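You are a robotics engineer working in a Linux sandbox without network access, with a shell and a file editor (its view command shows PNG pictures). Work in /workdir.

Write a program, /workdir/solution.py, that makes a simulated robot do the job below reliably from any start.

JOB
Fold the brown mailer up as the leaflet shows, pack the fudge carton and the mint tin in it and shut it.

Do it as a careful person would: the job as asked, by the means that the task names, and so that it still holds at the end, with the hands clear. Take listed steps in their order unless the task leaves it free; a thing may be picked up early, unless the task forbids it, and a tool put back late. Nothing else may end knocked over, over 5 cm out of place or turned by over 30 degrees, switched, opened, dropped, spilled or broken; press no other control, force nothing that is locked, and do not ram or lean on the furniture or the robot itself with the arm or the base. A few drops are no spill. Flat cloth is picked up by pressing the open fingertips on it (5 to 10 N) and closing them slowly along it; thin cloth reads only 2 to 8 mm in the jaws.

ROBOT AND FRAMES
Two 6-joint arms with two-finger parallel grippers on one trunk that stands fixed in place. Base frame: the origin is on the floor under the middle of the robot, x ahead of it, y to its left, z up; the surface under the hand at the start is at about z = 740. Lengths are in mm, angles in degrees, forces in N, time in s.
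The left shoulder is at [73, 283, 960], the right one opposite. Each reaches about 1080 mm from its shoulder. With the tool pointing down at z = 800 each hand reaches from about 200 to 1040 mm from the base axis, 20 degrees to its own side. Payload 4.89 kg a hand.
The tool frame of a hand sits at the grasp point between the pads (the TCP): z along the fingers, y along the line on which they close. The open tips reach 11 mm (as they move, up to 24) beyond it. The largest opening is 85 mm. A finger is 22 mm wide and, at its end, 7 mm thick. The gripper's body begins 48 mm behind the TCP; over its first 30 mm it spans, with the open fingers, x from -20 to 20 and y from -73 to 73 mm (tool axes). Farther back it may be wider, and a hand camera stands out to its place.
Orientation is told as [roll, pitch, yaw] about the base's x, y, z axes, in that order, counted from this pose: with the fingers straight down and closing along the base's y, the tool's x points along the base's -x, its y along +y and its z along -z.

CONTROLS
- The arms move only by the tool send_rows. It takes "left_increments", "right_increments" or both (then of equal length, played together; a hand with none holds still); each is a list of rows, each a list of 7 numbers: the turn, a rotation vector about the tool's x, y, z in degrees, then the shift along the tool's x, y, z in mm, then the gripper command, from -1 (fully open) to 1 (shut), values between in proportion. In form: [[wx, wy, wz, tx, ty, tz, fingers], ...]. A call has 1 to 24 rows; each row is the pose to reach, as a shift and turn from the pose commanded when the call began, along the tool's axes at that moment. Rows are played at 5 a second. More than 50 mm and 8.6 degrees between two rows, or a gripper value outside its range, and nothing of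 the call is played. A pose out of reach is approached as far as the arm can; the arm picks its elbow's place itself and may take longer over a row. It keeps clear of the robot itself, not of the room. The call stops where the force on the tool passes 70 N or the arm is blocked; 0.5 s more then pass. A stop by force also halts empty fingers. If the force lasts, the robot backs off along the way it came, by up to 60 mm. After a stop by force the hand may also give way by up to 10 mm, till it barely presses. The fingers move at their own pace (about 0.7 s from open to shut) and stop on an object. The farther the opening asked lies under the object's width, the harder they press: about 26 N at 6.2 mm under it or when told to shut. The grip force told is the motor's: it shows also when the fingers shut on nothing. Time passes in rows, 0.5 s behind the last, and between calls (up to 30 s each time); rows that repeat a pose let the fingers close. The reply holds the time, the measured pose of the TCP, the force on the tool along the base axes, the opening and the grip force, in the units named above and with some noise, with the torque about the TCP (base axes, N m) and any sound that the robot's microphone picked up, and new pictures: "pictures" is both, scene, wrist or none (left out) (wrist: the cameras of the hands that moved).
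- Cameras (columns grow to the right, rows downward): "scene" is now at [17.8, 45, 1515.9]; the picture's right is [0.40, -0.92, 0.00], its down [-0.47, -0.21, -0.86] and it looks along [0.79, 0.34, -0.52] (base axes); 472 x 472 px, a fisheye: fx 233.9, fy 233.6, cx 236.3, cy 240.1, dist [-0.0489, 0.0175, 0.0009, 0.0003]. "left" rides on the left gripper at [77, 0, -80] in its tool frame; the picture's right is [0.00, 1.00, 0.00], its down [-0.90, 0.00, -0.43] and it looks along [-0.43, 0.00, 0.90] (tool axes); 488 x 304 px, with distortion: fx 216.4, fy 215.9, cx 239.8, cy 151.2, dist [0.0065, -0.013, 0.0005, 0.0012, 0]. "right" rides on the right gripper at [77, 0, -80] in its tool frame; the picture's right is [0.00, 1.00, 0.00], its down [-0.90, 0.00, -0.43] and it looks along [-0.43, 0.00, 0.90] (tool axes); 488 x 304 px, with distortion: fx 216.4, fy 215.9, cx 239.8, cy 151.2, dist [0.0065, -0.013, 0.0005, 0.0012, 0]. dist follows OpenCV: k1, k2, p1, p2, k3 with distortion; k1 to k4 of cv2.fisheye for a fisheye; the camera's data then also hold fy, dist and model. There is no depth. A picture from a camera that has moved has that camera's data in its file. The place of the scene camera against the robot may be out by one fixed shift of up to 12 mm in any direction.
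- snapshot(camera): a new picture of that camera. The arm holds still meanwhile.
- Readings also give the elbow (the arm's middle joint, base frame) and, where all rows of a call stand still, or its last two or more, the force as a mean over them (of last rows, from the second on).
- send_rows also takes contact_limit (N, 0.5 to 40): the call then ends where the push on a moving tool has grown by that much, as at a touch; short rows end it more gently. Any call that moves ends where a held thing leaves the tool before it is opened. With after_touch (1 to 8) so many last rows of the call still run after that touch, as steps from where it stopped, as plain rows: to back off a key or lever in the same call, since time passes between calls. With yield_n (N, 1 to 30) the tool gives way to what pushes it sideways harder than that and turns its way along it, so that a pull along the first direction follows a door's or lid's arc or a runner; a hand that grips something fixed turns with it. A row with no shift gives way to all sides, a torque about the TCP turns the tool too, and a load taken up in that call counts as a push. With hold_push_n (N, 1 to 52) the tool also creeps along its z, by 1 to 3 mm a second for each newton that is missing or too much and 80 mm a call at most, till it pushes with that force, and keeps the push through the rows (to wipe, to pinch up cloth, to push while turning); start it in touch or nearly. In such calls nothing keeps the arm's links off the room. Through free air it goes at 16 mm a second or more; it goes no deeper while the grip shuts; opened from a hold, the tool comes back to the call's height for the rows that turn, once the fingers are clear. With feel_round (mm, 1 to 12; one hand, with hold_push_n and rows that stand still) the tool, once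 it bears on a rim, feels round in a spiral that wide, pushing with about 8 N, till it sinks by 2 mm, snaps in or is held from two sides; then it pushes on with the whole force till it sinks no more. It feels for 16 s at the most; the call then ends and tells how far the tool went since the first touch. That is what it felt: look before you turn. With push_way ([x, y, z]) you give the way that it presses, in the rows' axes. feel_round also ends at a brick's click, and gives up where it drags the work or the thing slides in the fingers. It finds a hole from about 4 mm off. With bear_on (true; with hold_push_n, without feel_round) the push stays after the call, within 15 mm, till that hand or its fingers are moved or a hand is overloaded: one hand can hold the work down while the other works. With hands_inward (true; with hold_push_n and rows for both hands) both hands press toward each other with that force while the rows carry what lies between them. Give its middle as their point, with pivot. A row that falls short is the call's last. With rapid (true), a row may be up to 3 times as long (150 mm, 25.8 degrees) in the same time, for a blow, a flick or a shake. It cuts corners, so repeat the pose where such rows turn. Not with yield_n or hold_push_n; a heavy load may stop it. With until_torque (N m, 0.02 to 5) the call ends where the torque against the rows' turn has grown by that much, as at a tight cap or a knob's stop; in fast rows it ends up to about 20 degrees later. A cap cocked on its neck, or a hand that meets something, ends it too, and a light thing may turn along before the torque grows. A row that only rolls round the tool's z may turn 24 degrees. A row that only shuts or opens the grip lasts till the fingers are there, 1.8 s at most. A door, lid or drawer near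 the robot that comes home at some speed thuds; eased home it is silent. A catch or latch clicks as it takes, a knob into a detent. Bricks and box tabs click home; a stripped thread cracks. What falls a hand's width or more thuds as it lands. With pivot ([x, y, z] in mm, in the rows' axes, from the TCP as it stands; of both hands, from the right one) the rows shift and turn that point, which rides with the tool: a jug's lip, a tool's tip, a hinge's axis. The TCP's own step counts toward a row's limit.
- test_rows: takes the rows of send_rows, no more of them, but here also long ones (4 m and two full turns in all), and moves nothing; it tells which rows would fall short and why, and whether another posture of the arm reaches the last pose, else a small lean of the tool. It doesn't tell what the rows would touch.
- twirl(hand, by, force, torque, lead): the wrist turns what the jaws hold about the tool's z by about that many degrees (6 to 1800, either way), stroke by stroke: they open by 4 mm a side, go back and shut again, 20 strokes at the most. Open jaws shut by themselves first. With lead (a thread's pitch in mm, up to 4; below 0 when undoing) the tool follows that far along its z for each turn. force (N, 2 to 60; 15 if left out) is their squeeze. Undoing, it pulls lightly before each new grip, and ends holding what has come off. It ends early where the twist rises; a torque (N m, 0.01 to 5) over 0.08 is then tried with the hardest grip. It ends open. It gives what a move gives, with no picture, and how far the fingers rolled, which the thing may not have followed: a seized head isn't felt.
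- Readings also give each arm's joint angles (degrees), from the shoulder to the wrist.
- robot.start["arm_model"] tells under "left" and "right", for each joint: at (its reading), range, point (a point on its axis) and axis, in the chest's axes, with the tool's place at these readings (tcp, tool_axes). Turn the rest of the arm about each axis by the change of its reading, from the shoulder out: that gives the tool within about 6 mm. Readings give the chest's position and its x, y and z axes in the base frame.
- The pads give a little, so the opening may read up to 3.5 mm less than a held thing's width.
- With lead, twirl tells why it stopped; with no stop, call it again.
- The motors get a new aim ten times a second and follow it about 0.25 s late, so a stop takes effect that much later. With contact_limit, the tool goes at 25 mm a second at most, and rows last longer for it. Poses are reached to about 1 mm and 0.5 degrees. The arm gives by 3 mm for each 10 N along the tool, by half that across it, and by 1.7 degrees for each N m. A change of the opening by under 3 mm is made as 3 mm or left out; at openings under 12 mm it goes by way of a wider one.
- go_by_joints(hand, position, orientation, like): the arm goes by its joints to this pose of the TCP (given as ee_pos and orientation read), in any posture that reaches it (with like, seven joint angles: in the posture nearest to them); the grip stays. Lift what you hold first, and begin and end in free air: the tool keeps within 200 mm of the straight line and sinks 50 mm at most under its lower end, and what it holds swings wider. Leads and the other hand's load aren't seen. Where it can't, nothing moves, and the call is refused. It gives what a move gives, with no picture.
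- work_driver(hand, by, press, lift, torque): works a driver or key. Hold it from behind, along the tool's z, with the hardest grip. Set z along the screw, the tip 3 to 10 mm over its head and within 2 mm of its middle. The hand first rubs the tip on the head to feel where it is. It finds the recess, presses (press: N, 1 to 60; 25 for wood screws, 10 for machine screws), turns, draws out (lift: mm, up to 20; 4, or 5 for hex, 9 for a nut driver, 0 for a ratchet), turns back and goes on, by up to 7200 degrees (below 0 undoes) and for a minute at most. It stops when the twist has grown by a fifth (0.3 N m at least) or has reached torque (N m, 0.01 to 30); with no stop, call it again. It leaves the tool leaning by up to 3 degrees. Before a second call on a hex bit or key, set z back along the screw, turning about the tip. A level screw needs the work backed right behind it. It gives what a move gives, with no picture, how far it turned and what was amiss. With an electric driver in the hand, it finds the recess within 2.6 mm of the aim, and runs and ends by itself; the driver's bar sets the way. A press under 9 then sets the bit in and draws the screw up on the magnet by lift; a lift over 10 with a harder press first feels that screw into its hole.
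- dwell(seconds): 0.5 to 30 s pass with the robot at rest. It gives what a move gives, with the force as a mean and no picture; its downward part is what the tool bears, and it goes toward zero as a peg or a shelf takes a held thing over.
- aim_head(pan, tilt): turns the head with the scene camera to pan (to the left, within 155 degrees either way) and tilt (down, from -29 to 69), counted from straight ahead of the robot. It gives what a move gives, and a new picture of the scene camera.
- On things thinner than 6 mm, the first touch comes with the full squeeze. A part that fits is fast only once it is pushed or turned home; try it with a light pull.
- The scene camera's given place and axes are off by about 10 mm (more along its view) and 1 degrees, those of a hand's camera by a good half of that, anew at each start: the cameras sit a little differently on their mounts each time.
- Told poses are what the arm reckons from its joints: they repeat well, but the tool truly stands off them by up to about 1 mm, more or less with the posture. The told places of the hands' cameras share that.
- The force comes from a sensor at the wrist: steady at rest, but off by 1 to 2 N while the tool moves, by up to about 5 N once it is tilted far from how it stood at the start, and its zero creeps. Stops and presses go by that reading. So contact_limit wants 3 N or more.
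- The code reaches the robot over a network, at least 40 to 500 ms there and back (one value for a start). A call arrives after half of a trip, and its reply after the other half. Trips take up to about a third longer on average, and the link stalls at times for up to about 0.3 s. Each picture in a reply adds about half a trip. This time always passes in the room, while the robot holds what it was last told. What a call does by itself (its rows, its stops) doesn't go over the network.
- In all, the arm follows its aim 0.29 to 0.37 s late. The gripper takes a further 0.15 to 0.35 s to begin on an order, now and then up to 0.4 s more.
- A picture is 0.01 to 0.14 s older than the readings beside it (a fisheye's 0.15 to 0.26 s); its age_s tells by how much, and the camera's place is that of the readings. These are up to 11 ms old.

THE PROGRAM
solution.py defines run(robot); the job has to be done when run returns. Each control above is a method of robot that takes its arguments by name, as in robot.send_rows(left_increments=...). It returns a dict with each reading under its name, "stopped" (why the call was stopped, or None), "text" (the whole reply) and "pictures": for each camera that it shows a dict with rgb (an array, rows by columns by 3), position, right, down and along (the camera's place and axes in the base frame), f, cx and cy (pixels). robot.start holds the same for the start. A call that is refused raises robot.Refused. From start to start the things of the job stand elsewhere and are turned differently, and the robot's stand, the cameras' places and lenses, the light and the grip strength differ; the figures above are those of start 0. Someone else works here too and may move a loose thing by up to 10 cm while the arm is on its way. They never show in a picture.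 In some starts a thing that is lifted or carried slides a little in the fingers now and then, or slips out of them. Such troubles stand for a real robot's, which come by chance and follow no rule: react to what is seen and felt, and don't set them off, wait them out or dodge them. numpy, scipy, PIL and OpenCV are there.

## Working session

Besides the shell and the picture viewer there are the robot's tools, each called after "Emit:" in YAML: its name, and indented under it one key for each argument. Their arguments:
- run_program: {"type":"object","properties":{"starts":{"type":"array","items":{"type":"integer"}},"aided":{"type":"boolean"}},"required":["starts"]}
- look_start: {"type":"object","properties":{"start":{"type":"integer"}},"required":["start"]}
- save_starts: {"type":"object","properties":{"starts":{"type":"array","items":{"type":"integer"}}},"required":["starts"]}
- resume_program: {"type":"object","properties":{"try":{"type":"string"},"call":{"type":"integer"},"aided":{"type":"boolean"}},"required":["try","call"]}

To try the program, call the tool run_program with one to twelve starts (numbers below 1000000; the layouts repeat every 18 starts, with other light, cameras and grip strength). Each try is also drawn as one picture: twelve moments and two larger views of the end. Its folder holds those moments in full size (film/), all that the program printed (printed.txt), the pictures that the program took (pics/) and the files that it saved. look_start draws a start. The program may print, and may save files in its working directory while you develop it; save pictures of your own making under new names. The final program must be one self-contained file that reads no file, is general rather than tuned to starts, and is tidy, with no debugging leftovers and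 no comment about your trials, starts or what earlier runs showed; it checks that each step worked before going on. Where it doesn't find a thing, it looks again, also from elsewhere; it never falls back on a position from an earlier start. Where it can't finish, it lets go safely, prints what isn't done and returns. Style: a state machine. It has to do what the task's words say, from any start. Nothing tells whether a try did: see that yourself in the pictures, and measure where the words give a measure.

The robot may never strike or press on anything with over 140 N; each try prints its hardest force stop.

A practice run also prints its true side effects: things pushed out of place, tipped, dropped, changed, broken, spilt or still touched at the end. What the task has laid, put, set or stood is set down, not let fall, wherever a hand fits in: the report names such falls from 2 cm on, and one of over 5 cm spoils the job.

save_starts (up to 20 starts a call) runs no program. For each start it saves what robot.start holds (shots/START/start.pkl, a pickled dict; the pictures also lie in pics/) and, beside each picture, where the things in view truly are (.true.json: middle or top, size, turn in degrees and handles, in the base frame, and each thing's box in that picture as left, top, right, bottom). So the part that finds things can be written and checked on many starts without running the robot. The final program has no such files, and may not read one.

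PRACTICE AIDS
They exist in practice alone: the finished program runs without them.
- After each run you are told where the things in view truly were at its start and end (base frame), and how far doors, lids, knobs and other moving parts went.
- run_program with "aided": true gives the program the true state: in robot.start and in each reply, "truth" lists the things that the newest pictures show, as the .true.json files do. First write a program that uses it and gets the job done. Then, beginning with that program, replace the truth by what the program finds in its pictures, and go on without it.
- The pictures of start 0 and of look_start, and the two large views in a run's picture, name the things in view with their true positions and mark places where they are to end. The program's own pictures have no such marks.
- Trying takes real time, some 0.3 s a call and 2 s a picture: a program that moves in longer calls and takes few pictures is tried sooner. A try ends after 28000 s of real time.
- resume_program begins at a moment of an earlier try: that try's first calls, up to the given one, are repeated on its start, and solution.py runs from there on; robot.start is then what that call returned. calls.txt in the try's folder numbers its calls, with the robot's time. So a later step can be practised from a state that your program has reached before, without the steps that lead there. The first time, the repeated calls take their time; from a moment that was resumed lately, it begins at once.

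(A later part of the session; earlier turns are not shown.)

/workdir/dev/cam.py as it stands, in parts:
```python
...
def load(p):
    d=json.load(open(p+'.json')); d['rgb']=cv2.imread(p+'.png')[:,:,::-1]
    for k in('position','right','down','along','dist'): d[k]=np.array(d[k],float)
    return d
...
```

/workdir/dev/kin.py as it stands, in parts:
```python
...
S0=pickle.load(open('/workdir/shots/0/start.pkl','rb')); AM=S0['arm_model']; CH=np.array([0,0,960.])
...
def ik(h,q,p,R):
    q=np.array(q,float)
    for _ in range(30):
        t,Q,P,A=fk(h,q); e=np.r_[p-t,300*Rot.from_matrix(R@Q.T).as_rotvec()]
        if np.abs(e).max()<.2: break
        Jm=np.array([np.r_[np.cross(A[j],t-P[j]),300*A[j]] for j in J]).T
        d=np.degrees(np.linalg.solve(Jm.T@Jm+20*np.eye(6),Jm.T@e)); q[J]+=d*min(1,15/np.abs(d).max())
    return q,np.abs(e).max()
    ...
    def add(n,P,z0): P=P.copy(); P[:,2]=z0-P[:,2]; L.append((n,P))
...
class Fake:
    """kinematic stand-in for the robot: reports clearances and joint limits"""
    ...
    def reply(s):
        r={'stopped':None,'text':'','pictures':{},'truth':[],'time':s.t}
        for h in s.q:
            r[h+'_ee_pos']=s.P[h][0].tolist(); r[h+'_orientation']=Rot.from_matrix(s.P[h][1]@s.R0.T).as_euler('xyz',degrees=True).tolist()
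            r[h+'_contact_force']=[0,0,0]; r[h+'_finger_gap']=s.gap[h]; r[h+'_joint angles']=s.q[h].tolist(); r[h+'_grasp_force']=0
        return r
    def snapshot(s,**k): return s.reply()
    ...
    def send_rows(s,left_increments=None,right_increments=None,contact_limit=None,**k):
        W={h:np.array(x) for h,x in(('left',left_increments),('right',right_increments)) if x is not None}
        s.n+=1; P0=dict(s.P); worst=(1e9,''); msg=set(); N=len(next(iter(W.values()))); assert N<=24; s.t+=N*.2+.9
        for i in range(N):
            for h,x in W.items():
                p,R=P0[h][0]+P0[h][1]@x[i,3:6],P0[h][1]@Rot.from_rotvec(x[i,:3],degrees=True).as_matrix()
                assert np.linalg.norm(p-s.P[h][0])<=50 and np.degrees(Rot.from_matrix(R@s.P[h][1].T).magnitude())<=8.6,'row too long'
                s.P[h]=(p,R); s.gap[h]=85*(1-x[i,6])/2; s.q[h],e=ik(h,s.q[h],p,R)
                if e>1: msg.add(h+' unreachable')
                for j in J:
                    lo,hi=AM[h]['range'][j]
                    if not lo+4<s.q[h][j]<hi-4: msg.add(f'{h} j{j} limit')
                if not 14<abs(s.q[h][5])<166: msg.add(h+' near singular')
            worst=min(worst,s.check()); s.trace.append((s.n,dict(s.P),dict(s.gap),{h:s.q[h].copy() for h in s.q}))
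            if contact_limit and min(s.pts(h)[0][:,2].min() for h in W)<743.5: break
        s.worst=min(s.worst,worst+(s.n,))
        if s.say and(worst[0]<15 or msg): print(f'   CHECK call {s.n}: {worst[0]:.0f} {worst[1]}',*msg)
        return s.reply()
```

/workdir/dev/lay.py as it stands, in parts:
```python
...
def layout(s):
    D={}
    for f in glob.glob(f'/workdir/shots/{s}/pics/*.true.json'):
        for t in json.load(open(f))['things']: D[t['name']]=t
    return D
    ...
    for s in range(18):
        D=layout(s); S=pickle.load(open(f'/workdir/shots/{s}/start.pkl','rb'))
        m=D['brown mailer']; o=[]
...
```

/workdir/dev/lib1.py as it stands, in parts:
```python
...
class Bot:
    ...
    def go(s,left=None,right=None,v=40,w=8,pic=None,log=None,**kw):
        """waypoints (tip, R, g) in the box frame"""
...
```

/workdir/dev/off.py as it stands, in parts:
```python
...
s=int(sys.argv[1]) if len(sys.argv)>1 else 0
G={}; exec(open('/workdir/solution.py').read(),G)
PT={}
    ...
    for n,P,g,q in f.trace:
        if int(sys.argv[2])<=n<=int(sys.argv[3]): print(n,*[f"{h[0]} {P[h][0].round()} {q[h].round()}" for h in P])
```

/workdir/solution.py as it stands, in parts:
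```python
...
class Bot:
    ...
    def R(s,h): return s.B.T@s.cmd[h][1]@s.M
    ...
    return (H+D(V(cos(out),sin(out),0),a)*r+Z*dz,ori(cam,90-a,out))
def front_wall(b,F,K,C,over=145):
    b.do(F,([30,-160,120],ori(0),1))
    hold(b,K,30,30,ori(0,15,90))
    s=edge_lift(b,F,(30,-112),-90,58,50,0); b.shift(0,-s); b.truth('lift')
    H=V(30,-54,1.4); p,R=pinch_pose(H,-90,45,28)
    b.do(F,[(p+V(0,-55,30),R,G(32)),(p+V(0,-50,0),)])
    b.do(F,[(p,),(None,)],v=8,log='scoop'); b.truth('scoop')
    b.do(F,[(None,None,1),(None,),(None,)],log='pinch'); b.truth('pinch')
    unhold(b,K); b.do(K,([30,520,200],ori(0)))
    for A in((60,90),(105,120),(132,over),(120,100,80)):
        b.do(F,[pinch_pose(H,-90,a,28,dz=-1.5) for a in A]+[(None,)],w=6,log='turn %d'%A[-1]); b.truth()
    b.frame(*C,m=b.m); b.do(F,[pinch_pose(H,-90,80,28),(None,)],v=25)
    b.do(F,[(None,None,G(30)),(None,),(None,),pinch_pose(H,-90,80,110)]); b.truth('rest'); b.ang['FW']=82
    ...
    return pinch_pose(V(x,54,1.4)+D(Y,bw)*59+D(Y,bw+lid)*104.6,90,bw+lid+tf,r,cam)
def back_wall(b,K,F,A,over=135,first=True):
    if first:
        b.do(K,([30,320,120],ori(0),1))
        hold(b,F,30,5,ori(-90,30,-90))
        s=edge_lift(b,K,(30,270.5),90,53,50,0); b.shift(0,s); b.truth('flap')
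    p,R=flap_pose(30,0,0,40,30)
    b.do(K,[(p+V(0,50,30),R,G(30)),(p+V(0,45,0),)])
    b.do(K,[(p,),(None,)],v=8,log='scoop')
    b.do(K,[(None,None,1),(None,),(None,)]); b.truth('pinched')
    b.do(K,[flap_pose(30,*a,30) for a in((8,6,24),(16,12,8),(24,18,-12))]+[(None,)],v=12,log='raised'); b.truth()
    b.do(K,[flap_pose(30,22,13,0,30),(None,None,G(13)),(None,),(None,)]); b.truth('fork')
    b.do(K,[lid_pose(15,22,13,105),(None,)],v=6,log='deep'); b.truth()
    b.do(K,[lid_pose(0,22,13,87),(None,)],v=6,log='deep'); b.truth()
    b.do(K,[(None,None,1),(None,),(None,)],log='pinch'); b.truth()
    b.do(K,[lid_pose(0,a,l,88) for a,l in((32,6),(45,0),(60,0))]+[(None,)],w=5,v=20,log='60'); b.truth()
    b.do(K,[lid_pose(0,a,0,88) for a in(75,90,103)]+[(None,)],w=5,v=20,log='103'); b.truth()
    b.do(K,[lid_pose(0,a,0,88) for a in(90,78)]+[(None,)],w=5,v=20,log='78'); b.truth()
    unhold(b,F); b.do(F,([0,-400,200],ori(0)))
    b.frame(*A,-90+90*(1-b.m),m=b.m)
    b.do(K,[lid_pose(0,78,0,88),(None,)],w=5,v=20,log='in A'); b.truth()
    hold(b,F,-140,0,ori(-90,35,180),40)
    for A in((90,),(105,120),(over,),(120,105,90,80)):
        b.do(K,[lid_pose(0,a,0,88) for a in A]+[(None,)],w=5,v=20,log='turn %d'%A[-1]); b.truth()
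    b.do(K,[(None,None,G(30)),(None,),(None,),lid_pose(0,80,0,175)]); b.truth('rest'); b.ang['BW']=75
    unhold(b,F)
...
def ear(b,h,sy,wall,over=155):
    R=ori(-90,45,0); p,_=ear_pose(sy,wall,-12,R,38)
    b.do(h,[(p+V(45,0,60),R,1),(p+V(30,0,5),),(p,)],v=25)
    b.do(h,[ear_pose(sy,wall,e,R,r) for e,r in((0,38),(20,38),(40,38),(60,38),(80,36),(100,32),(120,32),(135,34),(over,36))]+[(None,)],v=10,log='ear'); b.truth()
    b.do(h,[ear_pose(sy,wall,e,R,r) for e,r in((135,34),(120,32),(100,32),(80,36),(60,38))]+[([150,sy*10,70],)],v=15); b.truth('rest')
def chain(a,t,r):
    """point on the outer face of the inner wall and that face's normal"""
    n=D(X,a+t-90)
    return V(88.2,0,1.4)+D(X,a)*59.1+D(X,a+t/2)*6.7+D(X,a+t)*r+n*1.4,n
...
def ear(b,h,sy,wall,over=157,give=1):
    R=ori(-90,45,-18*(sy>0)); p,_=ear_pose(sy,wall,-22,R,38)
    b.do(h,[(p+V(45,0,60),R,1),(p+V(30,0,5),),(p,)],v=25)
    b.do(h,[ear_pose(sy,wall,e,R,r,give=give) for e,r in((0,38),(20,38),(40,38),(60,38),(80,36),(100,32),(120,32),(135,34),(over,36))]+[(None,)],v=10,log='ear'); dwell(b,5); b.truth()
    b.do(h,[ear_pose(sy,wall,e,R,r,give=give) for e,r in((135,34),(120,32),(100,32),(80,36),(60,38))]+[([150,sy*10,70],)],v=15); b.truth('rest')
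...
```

```bash
cd /workdir/dev; cut -c1-200 ../runs/024*/printed.txt | sed 's/array//; s/TRUTH//'; cut -c1-200 ../runs/014*/printed.txt | sed 's/array//; s/TRUTH//' | head -16
```

```text
   frame (([-0.9,  3.9,  2. ]), -0.6, 0) BW=0 FW=44 LBE=0 LFE=0 LIW=-0 LOW=0 LWT=-0 RBE=0 RFE=0 RIW=-0 ROW=0 RWT=-0
   frame (([0., 0., 2.]), 0.0, 0) BW=0 FW=44 LBE=0 LFE=0 LIW=-0 LOW=0 LWT=-0 RBE=0 RFE=0 RIW=-0 ROW=0 RWT=-0
[6] hold R tip[-9.3 90.3  6.8] cmd[-10.  90.  -1.] F[ 6.7  0.5 23.2] gap 0.0  
[7] (45, 40) L tip[ 30.6 -24.1 105.1] cmd[ 30.  -24.8 105.7] F[ 2.   1.4 -3.2] gap 3.2  
    (([ 0., 16., 44.]), 0.0, 45) BW=42 FW=40 LBE=0 LFE=0 LLW=0 LOW=0 L=4 RBE=0 RFE=0 RLW=0 ROW=0 TF=0
[9] (90, 18) L tip[ 30.   63.2 134.6] cmd[ 30.   62.7 136. ] F[-2.2 -1.5 -3. ] gap 2.9  
    (([-1., 55., 58.]), 0.0, 91) BW=88 FW=18 LBE=0 LFE=0 LLW=0 LOW=0 L=3 RBE=0 RFE=0 RLW=0 ROW=0 TF=0
[11] (112, 2) L tip[ 29.9 105.9 124.7] cmd[ 30.  105.8 127.1] F[-0.9 -4.1 -3.3] gap 2.9  
    (([-1., 75., 54.]), 0.0, 113) BW=110 FW=2 LBE=0 LFE=0 LLW=0 LOW=0 L=2 RBE=0 RFE=0 RLW=0 ROW=0 TF=0
   free (([-1., 23., 49.]), 0.0, 62) BW=61 FW=26 LBE=0 LFE=0 LOW=0 LWT=-0 L=1 RBE=0 RFE=0 RIW=-0 ROW=0 RWT=-0
[17] down L tip[ 30.  -59.1  28.6] cmd[ 30.  -59.8  28.8] F[-0.2  0.8  2.3] gap 2.9  
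    (([-1., -1.,  3.]), 0.0, 2) BW=54 FW=76 LBE=0 LFE=0 LOW=0 LWT=-0 L=0 RBE=0 RFE=0 RIW=-0 ROW=0 RWT=-0
[20] under R tip[21.1 85.1 24.6] cmd[20. 85. 27.] F[-0.1  0.8 -0.1] gap 0.0  
    (([-1., -1.,  4.]), 0.0, 2) BW=59 FW=76 LBE=0 LFE=0 LLW=0 L=0 RBE=0 RFE=0 RLW=0 ROW=0 RWT=-0 TF=-0
[22] (90, 50) R tip[20.5 61.6 36.8] cmd[20.  60.6 38.5] F[ 0.2  2.4 -1.9] gap 0.0  
    (([-1., -2.,  4.]), 0.0, 1) BW=90 FW=77 LBE=0 LFE=0 LLW=0 L=0 RBE=0 RFE=0 RLW=0 ROW=0 RWT=-0 TF=-0
[24] (120, 37) R tip[20.  40.5 34.5] cmd[20.  39.1 35.8] F[ 0.2  4.3 -0.7] gap 0.0  
    (([-1., -3.,  3.]), 1.0, 2) BW=120 FW=77 LBE=0 LFE=0 LLW=0 L=-0 RBE=0 RFE=0 RLW=0 ROW=0 RWT=-0 TF=-0
[26] (150, 28) R tip[19.  23.4 26.5] cmd[20.  17.4 24.2] F[ 1.3 17.4  7.8] gap 0.0  
    (([-2., -8.,  2.]), 1.0, 1) BW=139 FW=80 LBE=-5 LFE=0 LLW=0 L=-35 RBE=-5 RFE=0 RLW=0 ROW=0 RWT=-0 TF=-0
    (([-2., -7.,  3.]), 1.0, 1) BW=143 FW=79 LBE=-16 LFE=0 LLW=0 L=-40 RBE=-16 RFE=0 RLW=0 ROW=0 RWT=-0 TF=-0
[29] dwelt L tip[ 29.9 -65.7  26. ] cmd[ 30.  -59.8  28.8] F[ -0.4 -15.7  -4.2] gap 2.9 R tip[19.  23.4 26.5] cmd[20.  17.4 24.2] F[ 1.3 17.4  7.8] gap 0.0  
   rest (([-1., -1.,  3.]), 0.0, 2) BW=81 FW=76 LFE=0 LOW=0 L=-20 RBE=-3 RFE=0 RIW=-0 RLW=0 ROW=0 RWT=-0 TF=-0
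frame [685.0, 101.0, 741.0] -192.55429515387297
[3] hold R tip[29.9 30.1  2.7] cmd[30.  30.  -9.4] F[ 5.3  4.4 24.2] gap 0.0  
[5] push L tip[  30.3 -114.5    0.2] cmd[  30.  -109.7   -0.5] F[  1.9 -13.1   2.1] gap 0.0  
[6] lifted L tip[ 30.3 -94.6  44.2] cmd[ 30.3 -90.9  41. ] F[  0.8 -10.6   5.6] gap 0.0  
   lift (([-0.7, -1.3,  1. ]), 0.6, 0) BW=0 FW=20 LBE=0 LFE=0 LOW=0 L=-0 RBE=0 RFE=0 RIW=-0 RLW=0 ROW=0 RWT=-0
[10] scoop L tip[ 30.5 -74.2  21.5] cmd[ 30.  -73.8  21.2] F[ 1.5 -1.8  0.3] gap 32.8  
   scoop (([-0.7, -1.3,  1. ]), 0.6, 0) BW=0 FW=31 LBE=0 LFE=0 LOW=0 L=-0 RBE=0 RFE=0 RIW=-0 RLW=0 ROW=0 RWT=-0
[12] pinch L tip[ 29.9 -75.1  21.1] cmd[ 30.  -73.8  21.2] F[ 0.7 -2.9  1.1] gap 3.2  
   pinch (([-0.7, -1.3,  1. ]), 0.6, 0) BW=0 FW=45 LBE=0 LFE=0 LOW=0 L=-0 RBE=0 RFE=0 RIW=-0 RLW=0 ROW=0 RWT=-0
[16] turn 90 L tip[ 29.6 -54.2  29.1] cmd[ 30.  -54.   27.9] F[-0.3 -0.3  2.4] gap 2.9  
    (([-0.9, -0.3,  2. ]), 0.6, 0) BW=-0 FW=89 LBE=0 LFE=0 LIW=-0 LOW=0 LWT=-0 RBE=0 RFE=0 RIW=-0 ROW=0 RWT=-0
[18] turn 120 L tip[ 29.7 -39.3  25.5] cmd[ 30.  -40.   24.1] F[-0.1 -0.5  3.2] gap 2.9  
    (([-0.1,  0.9,  2. ]), 0.6, 0) BW=0 FW=120 LBE=0 LFE=0 LOW=0 LWT=-0 L=0 RBE=0 RFE=0 RIW=-0 ROW=0 RWT=-0
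[20] turn 145 L tip[ 29.1 -30.6  19.1] cmd[ 30.  -31.1  16. ] F[-0.4 -1.8  9.5] gap 4.0  
    (([-0.3,  1.8,  1. ]), 0.6, 0) BW=0 FW=142 LBE=0 LFE=-10 LOW=0 LWT=0 L=0 RBE=0 RFE=-10 RIW=-0 ROW=0 RWT=0
[22] turn 80 L tip[ 29.7 -59.   28.9] cmd[ 30.  -58.9  27.5] F[3.1 0.1 9.5] gap 2.9  
```

```bash
mkdir -p /workdir/dev/src; cd /workdir/dev/src
cat > a_geometry.py <<'E'
"""Fold a mailer as its leaflet shows, pack a fudge carton and a mint tin in it, and shut it.

Lengths are in mm, angles in degrees, forces in N. The mailer's frame has its origin on the table under the
middle of the floor panel, y toward the lid and z up. Every one-sided step is written for the +x side; the
other hand does it in the mirrored frame.
"""
from collections import Counter, namedtuple

import cv2
import numpy as np
from scipy.spatial.transform import Rotation

# ------------------------------------------------------------------------------------------------- geometry

TABLE = 740.0
X, Y, Z = np.eye(3)


class Trouble(Exception):
    """The job cannot go on."""


def vec(*values):
    return np.array(values, float)


def sin(angle):
    return np.sin(np.radians(angle))


def cos(angle):
    return np.cos(np.radians(angle))


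def wrap(angle, period=360):
    return (angle + period / 2) % period - period / 2


def norm(vector):
    return np.linalg.norm(vector, axis=-1)


def unit(vector):
    return np.asarray(vector, float) / np.linalg.norm(vector, axis=-1, keepdims=True)


def turned(rotation_vector):
    return cv2.Rodrigues(np.radians(np.asarray(rotation_vector, float)))[0]


def rotation_vector(matrix):
    return Rotation.from_matrix(matrix).as_rotvec(degrees=True)


def heading(azimuth):
    return vec(cos(azimuth), sin(azimuth), 0)


def raised(direction, angle):
    """A level direction, raised toward z."""
    return direction * cos(angle) + Z * sin(angle)


class Frame:
    """A frame on the table. With side -1 its x axis is mirrored, and so are the tool's poses in it."""

    def __init__(self, x=0.0, y=0.0, yaw=0.0, side=1):
        self.origin = vec(x, y, TABLE)
        self.axes = turned(Z * yaw) @ np.diag([side, 1.0, 1.0])
        self.flip = np.diag([1.0, side, 1.0])

    def to_base(self, points):
        return self.origin + np.asarray(points, float) @ self.axes.T

    def from_base(self, points):
        return (np.asarray(points, float) - self.origin) @ self.axes


E
cat > b_mailer.py <<'E'
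# ----------------------------------------------------------------------------------------------- the things

CARD = 2.8
HALF_WIDTH, HALF_DEPTH = 88.2, 54.0                 # the floor, from its middle to the creases
EAR_CREASE, WING_CREASE = 84.9, 77.0                # from the middle line
WALL, RIDGE, LID = 59.0, 6.7, 104.6                 # from crease to crease
FRONT_EDGE = -112.0
LID_HINGE = vec(0, HALF_DEPTH + 0.6, CARD / 2 + WALL)

Panel = namedtuple("Panel", "parent crease away outline")


def cut_blank():
    """The panels of the flat blank. Those that come in pairs are keyed (name, side)."""
    def both_halves(half):
        return half + [(-x, y) for x, y in reversed(half)]

    panels = {
        "floor": Panel(None, (0, 0), (0, 1), both_halves([(88.2, -54), (88.2, 54)])),
        "front": Panel("floor", (0, -54), (0, -1), both_halves([(84.9, -112), (84.9, -54)])),
        "back": Panel("floor", (0, 54), (0, 1), both_halves([(84.9, 54), (84.9, 113)])),
        "lid": Panel("back", (0, 113), (0, 1), both_halves([(77, 113), (77, 217.6)])),
        "flap": Panel("lid", (0, 217.6), (0, 1), both_halves([(73, 217.6), (73, 255), (58, 270.5)])),
    }
    paired = {
        "front ear": ("front", [(84.9, -56.5), (134, -56.5), (134, -97), (109, -112), (84.9, -112)]),
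        "back ear": ("back", [(84.9, 56.5), (134, 56.5), (134, 97), (109, 112), (84.9, 112)]),
        "outer": ("floor", [(88.2, -55.5), (147.3, -55.5), (147.3, 55.5), (88.2, 55.5)]),
        "ridge": ("outer", [(147.3, -52), (154, -52), (154, 52), (147.3, 52)]),
        "inner": ("ridge", [(154, -51), (212, -49), (212, 49), (154, 51)]),
        "wing": ("lid", [(77, 116), (105, 133), (128, 159), (128, 197), (113, 212), (77, 212)]),
    }
    for side in (1, -1):
        for name, (parent, outline) in paired.items():
            points = [(side * x, y) for x, y in outline]
            panels[name, side] = Panel(parent if parent in panels else (parent, side), points[0], (side, 0), points)
    return panels


PANELS = cut_blank()


class Mailer:
    """What is believed of the mailer: its place on the table and the angle of each crease."""

    def __init__(self, x, y, yaw):
        self.state = dict.fromkeys(PANELS, 0.0)
        self.put(x, y, yaw)

    def __getitem__(self, key):
        return self.state[key]

    def __setitem__(self, key, value):
        self.state[key] = value

    def put(self, x, y, yaw):
        self.state.update(x=x, y=y, yaw=yaw)

    def place(self):
        return vec(self["x"], self["y"], self["yaw"])

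    def frame(self, side=1):
        return Frame(*self.place(), side)

    def panel_poses(self):
        """For each panel the turn and shift that take the flat blank's points to the base frame."""
        frame = self.frame()
        poses = {"floor": (frame.axes, frame.to_base(Z * CARD / 2))}
        for name, panel in PANELS.items():
            if panel.parent is not None:
                fold = turned(vec(panel.away[1], -panel.away[0], 0) * self[name])
                crease = vec(*panel.crease, 0)
                axes, shift = poses[panel.parent]
                poses[name] = (axes @ fold, axes @ (crease - fold @ crease) + shift)
        return poses


class Item:
    """A thing to pack: its size, its hue (OpenCV's, 0 to 180) and where it is believed to lie."""

    def __init__(self, name, size, hue):
        self.name, self.size, self.hue = name, vec(*size), hue
        self.state = dict(x=0.0, y=0.0, yaw=0.0)
        self.foot = 0.0

    def middle(self):
        return vec(self.state["x"], self.state["y"], TABLE)


E
cat > c_hands.py <<'E'
# ------------------------------------------------------------------------------------------------ the hands

HANDS = ("left", "right")
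OPEN, SHUT = 85.0, 0.0
FINGER = 6.6                                        # thickness of a fingertip
TOOL_DOWN = np.diag([-1.0, 1.0, -1.0])
EASY_ROLL = {"left": -25, "right": 25}              # the roll that puts the wrist in the middle of its range

# A waypoint: the point between the ends of the fingers, the tool's axes, the opening. None keeps a part.
Aim = namedtuple("Aim", "tip axes gap", defaults=(None, None, None))
STAY = Aim()


def tip_length(gap):
    """How far the fingertips reach beyond the TCP; they swing on links."""
    return np.sqrt(57.15 ** 2 - (gap / 2 - 4.9) ** 2) - 33.2


def pointing(camera, lean=0, toward=0):
    """Tool axes with the camera at one azimuth and the wrist leaning toward another."""
    return turned(heading(toward + 90) * lean) @ turned(Z * (camera - 180)) @ TOOL_DOWN


def pointing_from(wrist, closing):
    """Tool axes from the direction toward the wrist and the line on which the fingers close."""
    z = -unit(wrist)
    y = unit(closing - z * (z @ closing))
    return np.column_stack([np.cross(y, z), y, z])


def backed(aim, distance, gap=None):
    """The same aim, drawn back along the fingers."""
    return Aim(aim.tip - aim.axes[:, 2] * distance, aim.axes, gap)


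def opened(aim, gap):
    """The aim at which the hand stands still while its shut fingers open."""
    return backed(aim, tip_length(SHUT) - tip_length(gap), gap)


def lean_and_roll(axes, hand):
    wrist = -axes[:, 2]
    normal = np.cross(Z, wrist)
    lean = normal / max(norm(normal), 1e-9) * np.degrees(np.arctan2(norm(normal), wrist[2]))
    camera = turned(-lean) @ axes[:, 0]
    roll = np.degrees(np.arctan2(-camera[1], -camera[0]))
    return lean, EASY_ROLL[hand] + wrap(roll - EASY_ROLL[hand])


def turning(start, end, hand):
    """The size of a turn and its course over 0..1; a wide roll goes the way that the wrist can go."""
    (lean0, roll0), (lean1, roll1) = lean_and_roll(start, hand), lean_and_roll(end, hand)
    if abs(roll1 - roll0) <= 45:
        whole = rotation_vector(start.T @ end)
        return norm(whole), lambda t: start @ turned(whole * t)
    swing = norm(lean1 - lean0)
    return (1.1 * np.hypot(swing, abs(roll1 - roll0) + 0.3 * swing),
            lambda t: turned(lean0 + (lean1 - lean0) * t) @ turned(Z * (roll0 + (roll1 - roll0) * t)) @ TOOL_DOWN)


def tool_pose(reply, hand):
    axes = Rotation.from_euler("xyz", reply[hand + "_orientation"], degrees=True).as_matrix() @ TOOL_DOWN
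    return vec(*reply[hand + "_ee_pos"]), axes


class Hands:
    """Plays waypoints as rows and keeps the readings."""

    def __init__(self, robot):
        self.robot, self.reply = robot, robot.start
        self.told = {hand: tool_pose(self.reply, hand) for hand in HANDS}
        self.gap = {hand: min(OPEN, self.opening(hand)) for hand in HANDS}
        self.bias = dict.fromkeys(HANDS, np.zeros(3))
        self.events = Counter()

    def call(self, control, **arguments):
        self.reply = getattr(self.robot, control)(**arguments)
        self.events["click"] += self.reply["text"].count("click")
        return self.reply

    def opening(self, hand):
        return self.reply[hand + "_finger_gap"]

    def force(self, hand, frame):
        return (vec(*self.reply[hand + "_contact_force"]) - self.bias[hand]) @ frame.axes

    def settle(self, hand):
        """In free air and at rest: take the readings as the commanded pose and as zero force."""
        self.told[hand] = tool_pose(self.reply, hand)
        self.bias[hand] = vec(*self.reply[hand + "_contact_force"])

    def aim(self, hand, frame, measured=False):
        place, axes = tool_pose(self.reply, hand) if measured else self.told[hand]
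        tip = place + axes[:, 2] * tip_length(self.gap[hand])
        return Aim(frame.from_base(tip), frame.axes.T @ axes @ frame.flip, self.gap[hand])

    def rows_through(self, frame, paths, step, turn):
        """For each hand the TCP's place, axes and opening at each row; the hands pass waypoints together."""
        at = {hand: self.aim(hand, frame) for hand in paths}
        rows = {hand: [] for hand in paths}
        for index in range(max(len(path) for path in paths.values())):
            legs, count = {}, 1
            for hand, path in paths.items():
                given = path[min(index, len(path) - 1)]
                goal = Aim(*(old if new is None else np.array(new, float) for old, new in zip(at[hand], given)))
                size, course = turning(*(frame.axes @ aim.axes @ frame.flip for aim in (at[hand], goal)), hand)
                count = max(count, int(np.ceil(max(norm(goal.tip - at[hand].tip) / step, size / turn) - 1e-6)))
                legs[hand] = (at[hand], goal, course)
                at[hand] = goal
            for hand, (start, goal, course) in legs.items():
                for t in np.arange(1, count + 1) / count:
                    axes, gap = course(t), start.gap + (goal.gap - start.gap) * t
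                    tip = frame.to_base(start.tip + (goal.tip - start.tip) * t)
                    rows[hand].append((tip - axes[:, 2] * tip_length(gap), axes, float(gap)))
        return rows

    def increment(self, hand, place, axes, gap):
        told_place, told_axes = self.told[hand]
        shift = (place - told_place) @ told_axes
        return [*rotation_vector(told_axes.T @ axes).tolist(), *shift.tolist(), 1 - 2 * gap / OPEN]

    def move(self, frame, paths, step=40, turn=8, touch=None, carrying=False):
        """Follow the paths at so many mm and degrees a row. False: a touch or a lost load ended it early."""
        rows = self.rows_through(frame, paths, step, turn)
        done, count = 0, len(next(iter(rows.values())))
        while done < count:
            parts = {hand: rows[hand][done:done + 24] for hand in rows}
            arguments = {hand + "_increments": [self.increment(hand, *row) for row in part]
                         for hand, part in parts.items()}
            if touch:
                arguments["contact_limit"] = touch
            stopped = self.call("send_rows", **arguments)["stopped"]
            if not stopped:
                for hand, part in parts.items():
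                    self.told[hand], self.gap[hand] = part[-1][:2], part[-1][2]
                done += 24
                continue
            found = re.search(r"row (\d+)", stopped)
            played = min(max(int(found.group(1)), 1), count - done) if found else 1
            self.told = {hand: tool_pose(self.reply, hand) for hand in HANDS}
            self.gap.update({hand: part[played - 1][2] for hand, part in parts.items()})
            lost = "left the tool" in stopped
            if lost and not carrying:
                done += played
            elif lost or touch:
                return False
            else:
                raise Trouble(stopped)
        return True


E
sed -i 's/^from collections import Counter, namedtuple/import re\nfrom collections import Counter, namedtuple/' a_geometry.py
grep -h "stopped" /workdir/runs/0*/printed.txt | sed 's/.*stopped/stopped/; s/[0-9]\+/N/g' | cut -c1-150 | sort | uniq -c | sort -rn | head; grep -h "heard" /workdir/runs/0*/printed.txt | sed 's/.*heard/heard/' | sort | uniq -c; head -5 /workdir/runs/036*/calls.txt; tail -3 /workdir/runs/036*/calls.txt
```

```text
      6 stopped in row N (right hand): the held thing left the tool; the comma 
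      4 stopped in row N (right hand): the held thing left the tool; the commanded pose is now the measured one )
      2 stopped in row N (right hand): the force on the tool changed by as much as was asked; the commanded pose now lies on the row's line, as far along as t
      2 stopped in row N (right hand): the force on the tool changed by as muc 
      2 stopped in row N (left hand): the force on the tool changed by as much 
      1 stopped', 'text', 'taken', 'truth', 'pictures'])
      1 stopped in row N (right hand): the force on the tool passed its limit ['stops so far: N, the hardest at N N']
      1 stopped in row N (left hand): the held thing left the tool; the commanded pose is now the measured one )
      1 stopped in row N (left hand): the held thing left the tool; the comman 
      1 stopped in row N (left hand): the force on the tool changed by as much as was asked; the commanded pose now lies on the row's line, as far along as th
      1 heard: click, click']
1 1.3 s aim_head
2 3.3 s send_rows
3 6.5 s send_rows
4 8.2 s send_rows
5 9.7 s send_rows
291 553.1 s send_rows
292 573.8 s dwell
293 573.9 s snapshot
```

```bash
cd /workdir/dev; cat > t.py <<'E'
import kin,numpy as np
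from scipy.spatial.transform import Rotation as Rot
R0=np.diag([-1.,1,-1])
for lean in(0,8,15,25):
  o=[]
  for z in(735,760,790,830,870,920,970):
    q=np.array(kin.S0['left_joint angles'],float)
    for r in range(700,1200,5):
        q,e=kin.ik('left',q,np.array([73+r,283,z]),Rot.from_euler('y',-lean,degrees=True).as_matrix()@R0)
        if e>1 or q[3]<12: break
    o.append((z,r))
  print(lean,o)
print(kin.AM['left']['range'])
E
python3 t.py
```

```text
0 [(735, 900), (760, 900), (790, 900), (830, 895), (870, 885), (920, 875), (970, 860)]
8 [(735, 935), (760, 935), (790, 930), (830, 930), (870, 925), (920, 915), (970, 900)]
15 [(735, 960), (760, 960), (790, 960), (830, 955), (870, 950), (920, 945), (970, 930)]
25 [(735, 995), (760, 995), (790, 995), (830, 995), (870, 990), (920, 985), (970, 975)]
[[-170.0, 170.0], [-95.0, 112.0], [0.0, 0.0], [2.0, 164.0], [-66.0, 273.0], [-170.0, 170.0], [-175.0, 175.0]]
```

```bash
cd /workdir/dev/src
cat > e_aims.py <<'E'
# ---------------------------------------------------------------------------- where the fingers meet the card

def nose(axes, normal):
    """From the tip's middle to the corner of the shut fingers that bears on a face with this normal."""
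    a = -normal @ axes
    size = np.hypot(a[0], a[2])
    return axes @ vec(6.5 * np.tanh(8 * a[0]) + 4.5 * a[0] / size, FINGER * np.tanh(8 * a[1]), 4.5 * (a[2] / size - 1))


def bearing(point, normal, axes):
    """Shut fingers on a face of the card; the point lies inside the card."""
    return Aim(point + normal * CARD / 2 - nose(axes, normal), axes, SHUT)


def shifted(aim, shift):
    return aim._replace(tip=aim.tip + shift)


def front_pinch(angle, floor=0):
    """The front wall pinched clear of the +x side; the floor may be swung up about the back crease."""
    crease = vec(-36, HALF_DEPTH, CARD / 2) + raised(-Y, floor) * 2 * HALF_DEPTH
    axes = turned(X * (90 - floor - angle)) @ pointing(180, 18, 180)
    return Aim(crease + raised(-Y, floor + angle) * 28, axes, SHUT)


def back_push(angle):
    lean = np.interp(angle, (55, 70, 90, 120, 160), (53, 55, 50, 37, 26))
    point = vec(10, HALF_DEPTH, CARD / 2) + raised(Y, angle) * 45
    return bearing(point, raised(Y, angle - 90), pointing(90, lean, 90))


def ear_push(end, wall, angle, reach, loose):
    """A push on the front (end -1) or back (end 1) ear; a wall that nothing holds leans away under it."""
    wall += loose * 6 * (8.4 + 0.42 * angle) * cos(angle) / reach * (angle > 0)
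    up, inward = raised(Y * end, wall), raised(Y * end, wall + 90)
    point = vec(EAR_CREASE, HALF_DEPTH * end, CARD / 2) + up * 18 + (X * cos(angle) + inward * sin(angle)) * reach
    return bearing(point, X * sin(angle) - inward * cos(angle), pointing(-90, 45, -18 * (end > 0)))


def back_ear_pinch(wall):
    point = vec(EAR_CREASE + 0.6, HALF_DEPTH, CARD / 2) + raised(Y, wall) * 32 + raised(Y, wall + 90) * 27
    return Aim(point, turned(X * (wall - 70)) @ pointing(-90), SHUT)


def inner_push(outer, bend, lean):
    """A push on the inner wall, which stands bent by so much against the outer one."""
    point = (vec(HALF_WIDTH, 8, CARD / 2) + raised(X, outer) * WALL + raised(X, outer + bend / 2) * RIDGE
             + raised(X, outer + bend) * 42)
    aim = bearing(point, raised(X, outer + bend - 90), pointing(180, lean, 0))
    return aim._replace(tip=vec(aim.tip[0], 8, aim.tip[2]))


def rolling(height, lean, gap, outer=90):
    """The end of the outer finger's pad on the outer wall, the other finger over the inner wall."""
    point = vec(HALF_WIDTH, 0, CARD / 2) + raised(X, outer) * (height - CARD / 2) + raised(X, outer - 90) * CARD / 2
    return Aim(point - raised(X, -lean) * gap / 2, pointing(-90, lean, 0), gap)


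def side_pinch():
    """The finished side wall on the -x side, pinched to hold the box."""
    return Aim(vec(-85, -22, 40), pointing(-90, 22, -90), SHUT)


def wing_pinch(lid, angle):
    """Here and below, lid is the lid's slope: 90 upright, 180 shut."""
    along, inward = raised(Y, lid), raised(Y, lid + 90)
    outward = X * cos(angle) + inward * sin(angle)
    axes = pointing_from(outward * cos(35) + along * sin(35), inward * cos(angle) - X * sin(angle))
    return Aim(LID_HINGE + X * WING_CREASE + outward * 22 + along * 60, axes, SHUT)


def wing_plough(lid, angle, behind, reach=31):
    """The front finger bears on the wing and folds it over, the rear one stands behind the lid."""
    along, inward = raised(Y, lid), raised(Y, lid + 90)
    across = WING_CREASE + reach * cos(angle) + CARD / 2 * sin(angle) + 4.5
    ahead = reach * sin(angle) - CARD / 2 * cos(angle) - FINGER * np.clip((100 - angle) / 20, 0, 1)
    gap = max(ahead + CARD / 2 + behind, 4)
    axes = pointing_from(X * cos(42) + along * sin(42), inward)
    return Aim(LID_HINGE + X * across + along * 54 + inward * (ahead - gap / 2), axes, gap)


def flap_pinch(lid, angle):
    along = raised(Y, lid + angle)
    tip = LID_HINGE + X * 30 + raised(Y, lid) * LID + along * 24
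    return Aim(tip, pointing_from(along, raised(Y, lid + angle + 90)), SHUT)


def straddling(point, slope, gap, finger):
    """The fingers astride the flap's crease, with the end of the front (1) or rear (-1) pad at the point."""
    tip = point + raised(Y, slope - 90) * finger * gap / 2 + raised(Y, slope) * 2
    return Aim(tip, turned(X * (slope - 90)) @ pointing(0, 16, 0), gap)


def flap_push(lid, angle):
    slope, normal = max(110, lid - 36), lid + angle - 90
    point = LID_HINGE + raised(Y, lid) * LID + raised(Y, lid + angle) * 35
    return straddling(point + raised(Y, normal) * (CARD / 2 + FINGER * max(0, sin(slope - normal))), slope, 43, 1)


def lid_push(lid, slope, gap):
    return straddling(LID_HINGE + raised(Y, lid) * (LID - 32) + raised(Y, lid - 90) * CARD / 2, slope, gap, -1)


E
cat > f_job.py <<'E'
# -------------------------------------------------------------------------------------------------- the job

ROOM = Frame()
STIFFNESS = 2.3                                     # N for each mm that an aim lies inside what it presses on
PIVOT, SWEEP = vec(0, 43, 0), 235.0                 # the flat blank turns about this point, within this radius
PLACE = ("x", "y", "yaw")


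def hand_of(side):
    return "right" if side > 0 else "left"


class Job:
    """The state machine. Each state does a step, checks it and returns the next state."""

    TRIES = 6

    def __init__(self, robot):
        self.robot, self.hands, self.eyes = robot, Hands(robot), Eyes()
        self.carton, self.tin = Item("fudge carton", (95, 40, 18), 172), Item("mint tin", (76, 49, 18), 72)
        self.table = self.box = self.load = None
        self.side = 1
        self.done = set()
        self.tries = Counter()

    def run(self, state="survey"):
        try:
            while state:
                self.tries[state, self.side] += 1
                if self.tries[state, self.side] > self.TRIES:
                    raise Trouble("it did not work in %d tries" % self.TRIES)
                state = self.step(state)
        except (Trouble, self.robot.Refused) as trouble:
            print("Not done: the step '%s' and those after it (%s)." % (state, trouble))
            self.let_go_safely()

    def step(self, state):
        return getattr(self, state)()

    # The hand on the +x side works, the other one holds.

    @property
    def worker(self):
        return hand_of(self.side)

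    @property
    def holder(self):
        return hand_of(-self.side)

    @property
    def frame(self):
        return self.box.frame(self.side)

    def work(self, *path, **options):
        return self.hands.move(self.frame, {self.worker: path}, **options)

    def hold(self, *path, **options):
        return self.hands.move(self.frame, {self.holder: path}, **options)

    def wait(self, seconds):
        self.hands.call("dwell", seconds=seconds)

    def rest(self, *hands):
        aims = {"left": vec(400, 480, 290), "right": vec(400, -480, 290)}
        self.hands.move(ROOM, {hand: [Aim(aims[hand], pointing(180), OPEN)] for hand in hands})

    def pinch(self, hand, aim, gap, distance, via=()):
        """Come along the fingers with this opening and shut them. True if card is between them."""
        self.hands.move(self.frame, {hand: [*via, backed(aim, distance, gap), STAY]})
        self.hands.settle(hand)
        self.hands.move(self.frame, {hand: [opened(aim, gap), aim, STAY, STAY]}, step=20)
        return self.hands.opening(hand) > CARD / 2

    def release(self, hand, distance, gap=40, then=()):
        aim = opened(self.hands.aim(hand, self.frame), gap)
        self.hands.move(self.frame, {hand: [aim, STAY, STAY, backed(aim, distance), *then]}, step=25)

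    def press(self, frame, aims, force):
        """Bring shut fingertips down at these aims and press."""
        self.hands.move(frame, {hand: [shifted(aim, Z * 8), STAY] for hand, aim in aims.items()})
        for hand in aims:
            self.hands.settle(hand)
        self.hands.move(frame, {hand: [aim, shifted(aim, -Z * force / STIFFNESS)] for hand, aim in aims.items()},
                        step=5)
        return all(self.hands.force(hand, frame)[2] > force / 3 for hand in aims)

    def views(self, *hands):
        return [self.eyes.view(self.hands.call("snapshot", camera=hand), hand) for hand in hands]

    def overlook(self, *free):
        """Look at the mailer from above the working side and find its place and these creases."""
        self.work(Aim((60, 0, 190), pointing(0), OPEN))
        self.eyes.fit_mailer(self.views(self.worker), self.box, PLACE + free)
        self.hands.settle(self.worker)

    def pair(self, *names):
        return tuple((name, self.side) for name in names)

    # Finding things and making room

    def survey(self):
        self.rest(*HANDS)
        for pan in (0, 25, -25):
            picture = self.hands.call("aim_head", pan=pan, tilt=45)["pictures"]["scene"]
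            self.table, self.box = self.eyes.survey(picture, (self.carton, self.tin))
            if self.box:
                return "calibrate"
        return "survey"

    def calibrate(self):
        """Find how each hand's camera sits on its mount, from views of the flat blank."""
        for side in (1, -1):
            hand, views = hand_of(side), []
            frame = Frame(*self.box.frame().to_base((0, 79, 0))[:2], -90, side)
            for tip, camera in (((20, -60, 240), -90), ((0, -40, 130), -45), ((70, 0, 210), 0), ((30, 10, 170), 60)):
                self.hands.move(frame, {hand: [Aim(tip, pointing(camera), OPEN), STAY]})
                views += self.views(hand)
            self.rest(hand)
            if not self.eyes.calibrate(views, self.box):
                return "survey"
        return "clear_table"

    def start_place(self):
        """Where the first walls are folded: the front wall faces the holding hand."""
        side = 1 if cos(self.box["yaw"]) < 0 else -1
        return side, vec(self.table.edge + 140, 50 * side, 90 + 90 * side)

    def work_place(self):
        """Where the rest is done: the front wall faces the robot."""
        return vec(max(self.table.edge + 100, min(620, self.table.edge + 180)), 0, -90)

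    def clear_table(self):
        """Set aside what lies where the blank will be dragged and turned."""
        start = self.box.frame().to_base(PIVOT)
        goal = Frame(*self.start_place()[1]).to_base(PIVOT)
        swept = np.vstack([np.linspace(start, goal, 12), Frame(*self.work_place()).origin])

        def room(point):
            return norm(swept - point).min() - SWEEP

        for item, other in ((self.carton, self.tin), (self.tin, self.carton)):
            if room(item.middle()) < 60:
                self.side = 1 if item.state["y"] < 0 else -1
                spots = [spot for spot in self.table.spots() if spot[1] * self.side < 0]
                spots = [spot for spot in spots if norm(spot - other.middle()) > 140]
                wanted = vec(self.table.edge + 170, -380 * self.side, TABLE)
                spot = min(spots, key=lambda spot: norm(spot - wanted) + 10 * max(0, 85 - room(spot)))
                if self.pick(item, 1):
                    self.carry(item, Frame(*spot[:2], -90, self.side), [], Aim((0, 0, 0), pointing(-90)))
                self.find(item)
                self.rest(self.worker)
                return "clear_table"
        return "line_up"

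    def line_up(self):
        """Drag the blank to its starting place under two fingertips."""
        self.side, goal = self.start_place()
        turn = wrap(goal[2] - self.box["yaw"])
        middle = self.box.frame().to_base((0, 30, 0))
        tools = {"left": pointing(90, 20, 90), "right": pointing(-90, 20, -90)}
        over = {hand: [Aim(ROOM.from_base(middle) + vec(0, sign * 90, 170), tools[hand], SHUT), STAY]
                for hand, sign in zip(HANDS, (1, -1))}
        self.hands.move(ROOM, over)
        if not self.eyes.fit_mailer(self.views(*HANDS), self.box, PLACE):
            return "survey"
        turn = wrap(goal[2] - self.box["yaw"])
        if abs(turn) < 6 and norm(goal[:2] - self.box.place()[:2]) < 20:
            return "front_wall"
        start, end = self.box.frame().to_base(PIVOT), Frame(*goal).to_base(PIVOT)
        pins = {hand: vec(0, 30, CARD / 2) + heading(90 - turn / 2 - self.box["yaw"]) * 65 * sign - PIVOT
                for hand, sign in zip(HANDS, (1, -1))}

        def pinned(hand, pivot, yaw):
            return bearing(ROOM.from_base(pivot) + turned(Z * yaw) @ pins[hand], Z, tools[hand])

        yaw, force = self.box["yaw"], 10
        self.hands.move(ROOM, {hand: [shifted(pinned(hand, start, yaw), Z * 60)] for hand in HANDS})
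        if self.press(ROOM, {hand: pinned(hand, start, yaw) for hand in HANDS}, force):
            course = [(end, yaw + turn * t) for t in np.linspace(0, 1, int(abs(turn) / 6) + 2)]
            self.hands.move(ROOM, {hand: [shifted(pinned(hand, *at), -Z * force / STIFFNESS) for at in course] + [STAY]
                                   for hand in HANDS}, step=12)
            self.box.put(*goal)
        self.hands.move(ROOM, {hand: [shifted(self.hands.aim(hand, ROOM), Z * 40)] for hand in HANDS}, step=20)
        return "line_up"

    # Leaflet, picture 2: front and back wall

    def front_wall(self):
        """Lift the front edge by friction, get a finger under it and pinch the wall."""
        pin = bearing(vec(-30, 30, CARD / 2), Z, pointing(0, 15, 90))
        edge, upright = vec(-36, FRONT_EDGE, 0), pointing(180)
        self.hands.move(self.frame, {self.worker: [shifted(pin, Z * 70)],
                                     self.holder: [Aim(edge + vec(0, -13, 60), upright, SHUT)]})
        self.press(self.frame, {self.worker: pin}, 30)
        self.hold(Aim(edge + vec(0, -13, 4)), STAY)
        self.hands.settle(self.holder)
        self.hold(Aim(edge + vec(0, -13, -0.5)), STAY, Aim(edge + vec(0, 9 - FINGER, -0.5)), STAY, step=4)
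        crease = vec(-36, self.hands.aim(self.holder, self.frame, measured=True).tip[1] + FINGER + 58, 0)
        arc = [Aim(crease + raised(-Y, angle) * 53.5 - Y * FINGER) for angle in np.linspace(0, 50, 13)[1:]]
        self.hold(*arc, STAY, step=6)
        aim = front_pinch(45)
        self.hold(shifted(arc[-1], vec(0, -10, 4)), shifted(arc[-1], vec(0, -46, 0)), step=12)
        self.hold(shifted(aim, vec(0, -55, 30))._replace(gap=32), Aim(aim.tip - Y * 50))
        self.hold(Aim(aim.tip), STAY, Aim(gap=SHUT), STAY, STAY, step=8)
        self.work(shifted(pin, Z * 12), shifted(pin, Z * 90), step=25)
        if self.hands.opening(self.holder) < CARD / 2:
            self.release(self.holder, 90)
            return "line_up"
        self.box["front"] = 45
        return "back_wall"

    def back_wall(self):
        """Crease the back wall by swinging the floor up against it, then push it well over."""
        pin = bearing(vec(10, 90, CARD / 2), Z, pointing(0, 48, 90))
        self.work(shifted(pin, Z * 90))
        self.press(self.frame, {self.worker: pin}, 20)
        self.hold(*(front_pinch(*at) for at in ((45, 20), (40, 45), (28, 70), (18, 90), (2, 112))), step=14, turn=5)
        self.wait(4)
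        self.hold(*(front_pinch(*at) for at in ((15, 90), (25, 70), (30, 58))), step=14, turn=5)
        self.work(*(shifted(pin, shift) for shift in (vec(0, 0, 8), vec(0, 170, 140), vec(0, 330, 140))))
        self.hold(*(front_pinch(*at) for at in ((38, 40), (50, 20), (58, 0))), STAY, step=14, turn=5)
        self.work(Aim((10, 300, 60), pointing(90, 55, 90)), Aim((10, 150, 38)), STAY)
        self.hands.settle(self.worker)
        self.work(back_push(55), step=12)
        self.work(*(back_push(angle) for angle in (70, 90, 105, 120, 135, 148, 160)), step=8, turn=5)
        self.wait(8)
        self.work(*(back_push(angle) for angle in (148, 135, 120, 105, 90, 75)), Aim((10, 200, 45)), step=10, turn=5)
        self.work(Aim((10, 300, 200)))
        self.rest(self.worker)
        self.hold(front_pinch(75), front_pinch(88))
        self.box.state.update(front=88, back=88, lid=-15)
        return "turn_to_front"

    def turn_to_front(self):
        self.box.put(*self.work_place())
        self.hold(front_pinch(88), STAY, step=20, turn=5)
        self.overlook("back", "lid")
        return "ears"

    def hand_over(self):
        """The working hand takes the front wall, the other one lets go of it and works from now on."""
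        self.side = -self.side
        if not self.pinch(self.holder, front_pinch(88), 40, 110):
            raise Trouble("the front wall was not where it should be")
        self.release(self.worker, 110)

    # Picture 3: ears

    def ears(self):
        for end, name, wall in ((-1, "front ear", "front"), (1, "back ear", "back")):
            def push(angle, reach):
                return ear_push(end, self.box[wall] - 3 * (end > 0), angle, reach, end > 0)

            first = push(-22, 38)
            self.work(shifted(first, vec(70, 0, 120)), shifted(first, vec(45, 0, 60)), STAY)
            self.hands.settle(self.worker)
            self.work(shifted(first, vec(30, 0, 5)), first, step=25)
            course = ((0, 38), (20, 38), (40, 38), (60, 38), (80, 36), (100, 32), (120, 32), (135, 34))
            self.work(*(push(*at) for at in course), push(157, 36), step=10)
            self.wait(5)
            self.work(*(push(*at) for at in course[:2:-1]), Aim((150, end * 10, 70)), step=15)
            self.box[name, self.side] = 92
        self.overlook("back", "lid", *self.pair("front ear", "back ear"))
        self.done.add(("ears", self.side))
        if ("ears", -self.side) not in self.done:
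            self.hand_over()
            self.overlook("back", "lid")
            return "ears"
        return "straighten"

    def straighten(self):
        """Pull the back wall upright by its ear."""
        wall = self.box["back"]
        self.pinch(self.worker, back_ear_pinch(wall), 36, 80)
        self.work(back_ear_pinch((wall + 93) / 2), back_ear_pinch(93), STAY, step=5, turn=3)
        self.release(self.worker, 70, 30)
        self.box["back"] = 88
        self.overlook("back", "lid", *self.pair("back ear"))
        return "outer_wall"

    # Pictures 4 and 5: side walls

    def outer_wall(self):
        """Tip the box to get a finger under the side, then raise the side and bend its inner wall over."""
        level, tip = front_pinch(88), turned(Y * -5)
        tipped = Aim(tip @ (level.tip + X * HALF_WIDTH) - X * HALF_WIDTH, tip @ level.axes)
        self.hands.move(self.frame, {self.holder: [tipped], self.worker: [Aim((270, 8, 80), pointing(180, 45, 0), SHUT)]})
        self.work(Aim((235, 8, 12)), Aim((206, 8, 8)), STAY, step=12)
        self.hands.move(self.frame, {self.holder: [level, STAY], self.worker: [Aim((200, 8, 24))]}, step=5, turn=2)
        course = ((14, 32, 45), (22, 45, 45), (35, 56, 45), (50, 64, 42), (66, 70, 25), (82, 72, 12), (91, 90, 5))
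        self.work(*(inner_push(*at) for at in course), inner_push(84, 112, 5), turn=5, step=8)
        self.wait(4)
        course = ((82, 62, 12), (66, 54, 25), (52, 46, 35))
        self.work(*(inner_push(*at) for at in course), Aim((200, 8, 110)), step=12, turn=5)
        self.work(Aim((200, 0, 170)))
        self.box.state.update(zip(self.pair("outer", "ridge", "inner"), (50, 52, 5)))
        self.overlook("back", "lid", *self.pair("outer", "ridge"))
        self.done.add(("outer wall", self.side))
        if ("outer wall", -self.side) not in self.done:
            self.hand_over()
            self.overlook("back", "lid")
            return "outer_wall"
        return "inner_wall"

    def inner_wall(self):
        """Stand the outer wall up with one finger and roll the inner wall down with the other."""
        self.work(Aim((230, 0, 170)), Aim((177, 0, 146), pointing(-90, 57, 0), OPEN), Aim((147, 0, 92)), STAY)
        self.hands.settle(self.worker)
        self.work(*(rolling(54.4, 57, OPEN, outer) for outer in (36, 52, 64, 76, 84, 90)), STAY, step=8)
        clicks = self.hands.events["click"]
        course = ((55, 57, 68), (55, 57, 52), (55, 40, 50), (55, 25, 50), (53, 10, 51), (43, 0, 52), (30, 0, 45),
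                  (20, 0, 35), (14, 0, 26), (12, 0, 18))
        self.work(*(rolling(*at) for at in course), step=4, turn=4)
        self.work(rolling(12, 0, 9.5), STAY, Aim(gap=4), STAY, STAY, Aim(gap=14), STAY, STAY, STAY, step=2)
        if self.hands.events["click"] == clicks:
            self.seat_tabs()
        self.work(Aim(gap=25), STAY, STAY, STAY)
        self.work(backed(self.hands.aim(self.worker, self.frame), 100))
        self.box.state.update(zip(self.pair("outer", "ridge", "inner", "front ear", "back ear"), (90, 88, 92, 90, 90)))
        self.overlook("back", "lid", *self.pair("outer"))
        if self.box["outer", self.side] < 80:
            return "inner_wall"
        self.done.add(("inner wall", self.side))
        if ("inner wall", -self.side) not in self.done:
            self.hand_over()
            self.overlook("back", "lid")
            return "inner_wall"
        self.release(self.holder, 130)
        self.rest(self.holder)
        return "pack_carton"

    def seat_tabs(self):
        """Press the wall's ridge down with the palm till the tabs drop into their slots."""
        clicks, tilted = self.hands.events["click"], pointing(-90, 40, -90)
        self.work(Aim((84.8, 15, 26), pointing(-90, 20, -90)), Aim((84.8, 34, 25), tilted), step=4, turn=4)
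        self.work(Aim((84.8, 34, 1)), STAY, STAY, step=2)
        for gap in (4, 14, 4, 14, 4, 20):
            if self.hands.events["click"] == clicks:
                self.work(Aim(gap=gap), STAY, STAY, STAY)

    # Packing

    def shoulder_distance(self, item):
        return norm(item.middle()[:2] - vec(73, -283 * self.side))

    def find(self, item):
        """Look at an item from above with the working hand."""
        far = np.clip((self.shoulder_distance(item) - 780) / 5, 0, 30)
        axes = pointing(180, far, 180)
        self.hands.move(ROOM, {self.worker: [Aim(ROOM.from_base(item.middle()) + vec(-2 * far, 0, 130), axes, OPEN), STAY]})
        return self.eyes.fit_item(self.views(self.worker), item)

    def draw_in(self, item, way):
        """Drag an item along the table under one fingertip."""
        pin = Aim(ROOM.from_base(item.middle()) + Z * (item.size[2] + 1), pointing(180, 30, 180), SHUT)
        self.hands.move(ROOM, {self.worker: [shifted(pin, Z * 60)]})
        if self.press(ROOM, {self.worker: pin}, 7):
            self.hands.move(ROOM, {self.worker: [shifted(self.hands.aim(self.worker, ROOM), way), STAY]}, step=12)
            item.state.update(zip("xy", item.middle() + way))
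        self.hands.move(ROOM, {self.worker: [shifted(self.hands.aim(self.worker, ROOM), Z * 60)]})

    def pick(self, item, across):
        """Grip an item across its length (0) or width (1). True if it is in the fingers."""
        hand = self.worker
        if not self.find(item):
            raise Trouble("the %s is not to be seen" % item.name)
        if self.shoulder_distance(item) > 860:
            self.draw_in(item, -X * (self.shoulder_distance(item) - 760))
            return False
        width = item.size[across]
        for height in (45, 35):
            frame = Frame(**item.state)
            roll = EASY_ROLL[hand] + wrap(item.state["yaw"] + 90 * (1 - across) - EASY_ROLL[hand], 180)
            axes = pointing(roll + 180 - item.state["yaw"])
            self.hands.move(frame, {hand: [Aim(Z * height, axes, min(OPEN, width + 30)), STAY]})
            if height > 40 and not self.eyes.fit_item(self.views(hand), item):
                return False
        self.hands.settle(hand)
        grip = Aim(Z * 7, axes)
        if self.hands.move(frame, {hand: [grip]}, touch=8):
            self.hands.move(frame, {hand: [Aim(gap=width + 8), STAY, Aim(gap=width - 2.5), STAY, STAY, STAY]})
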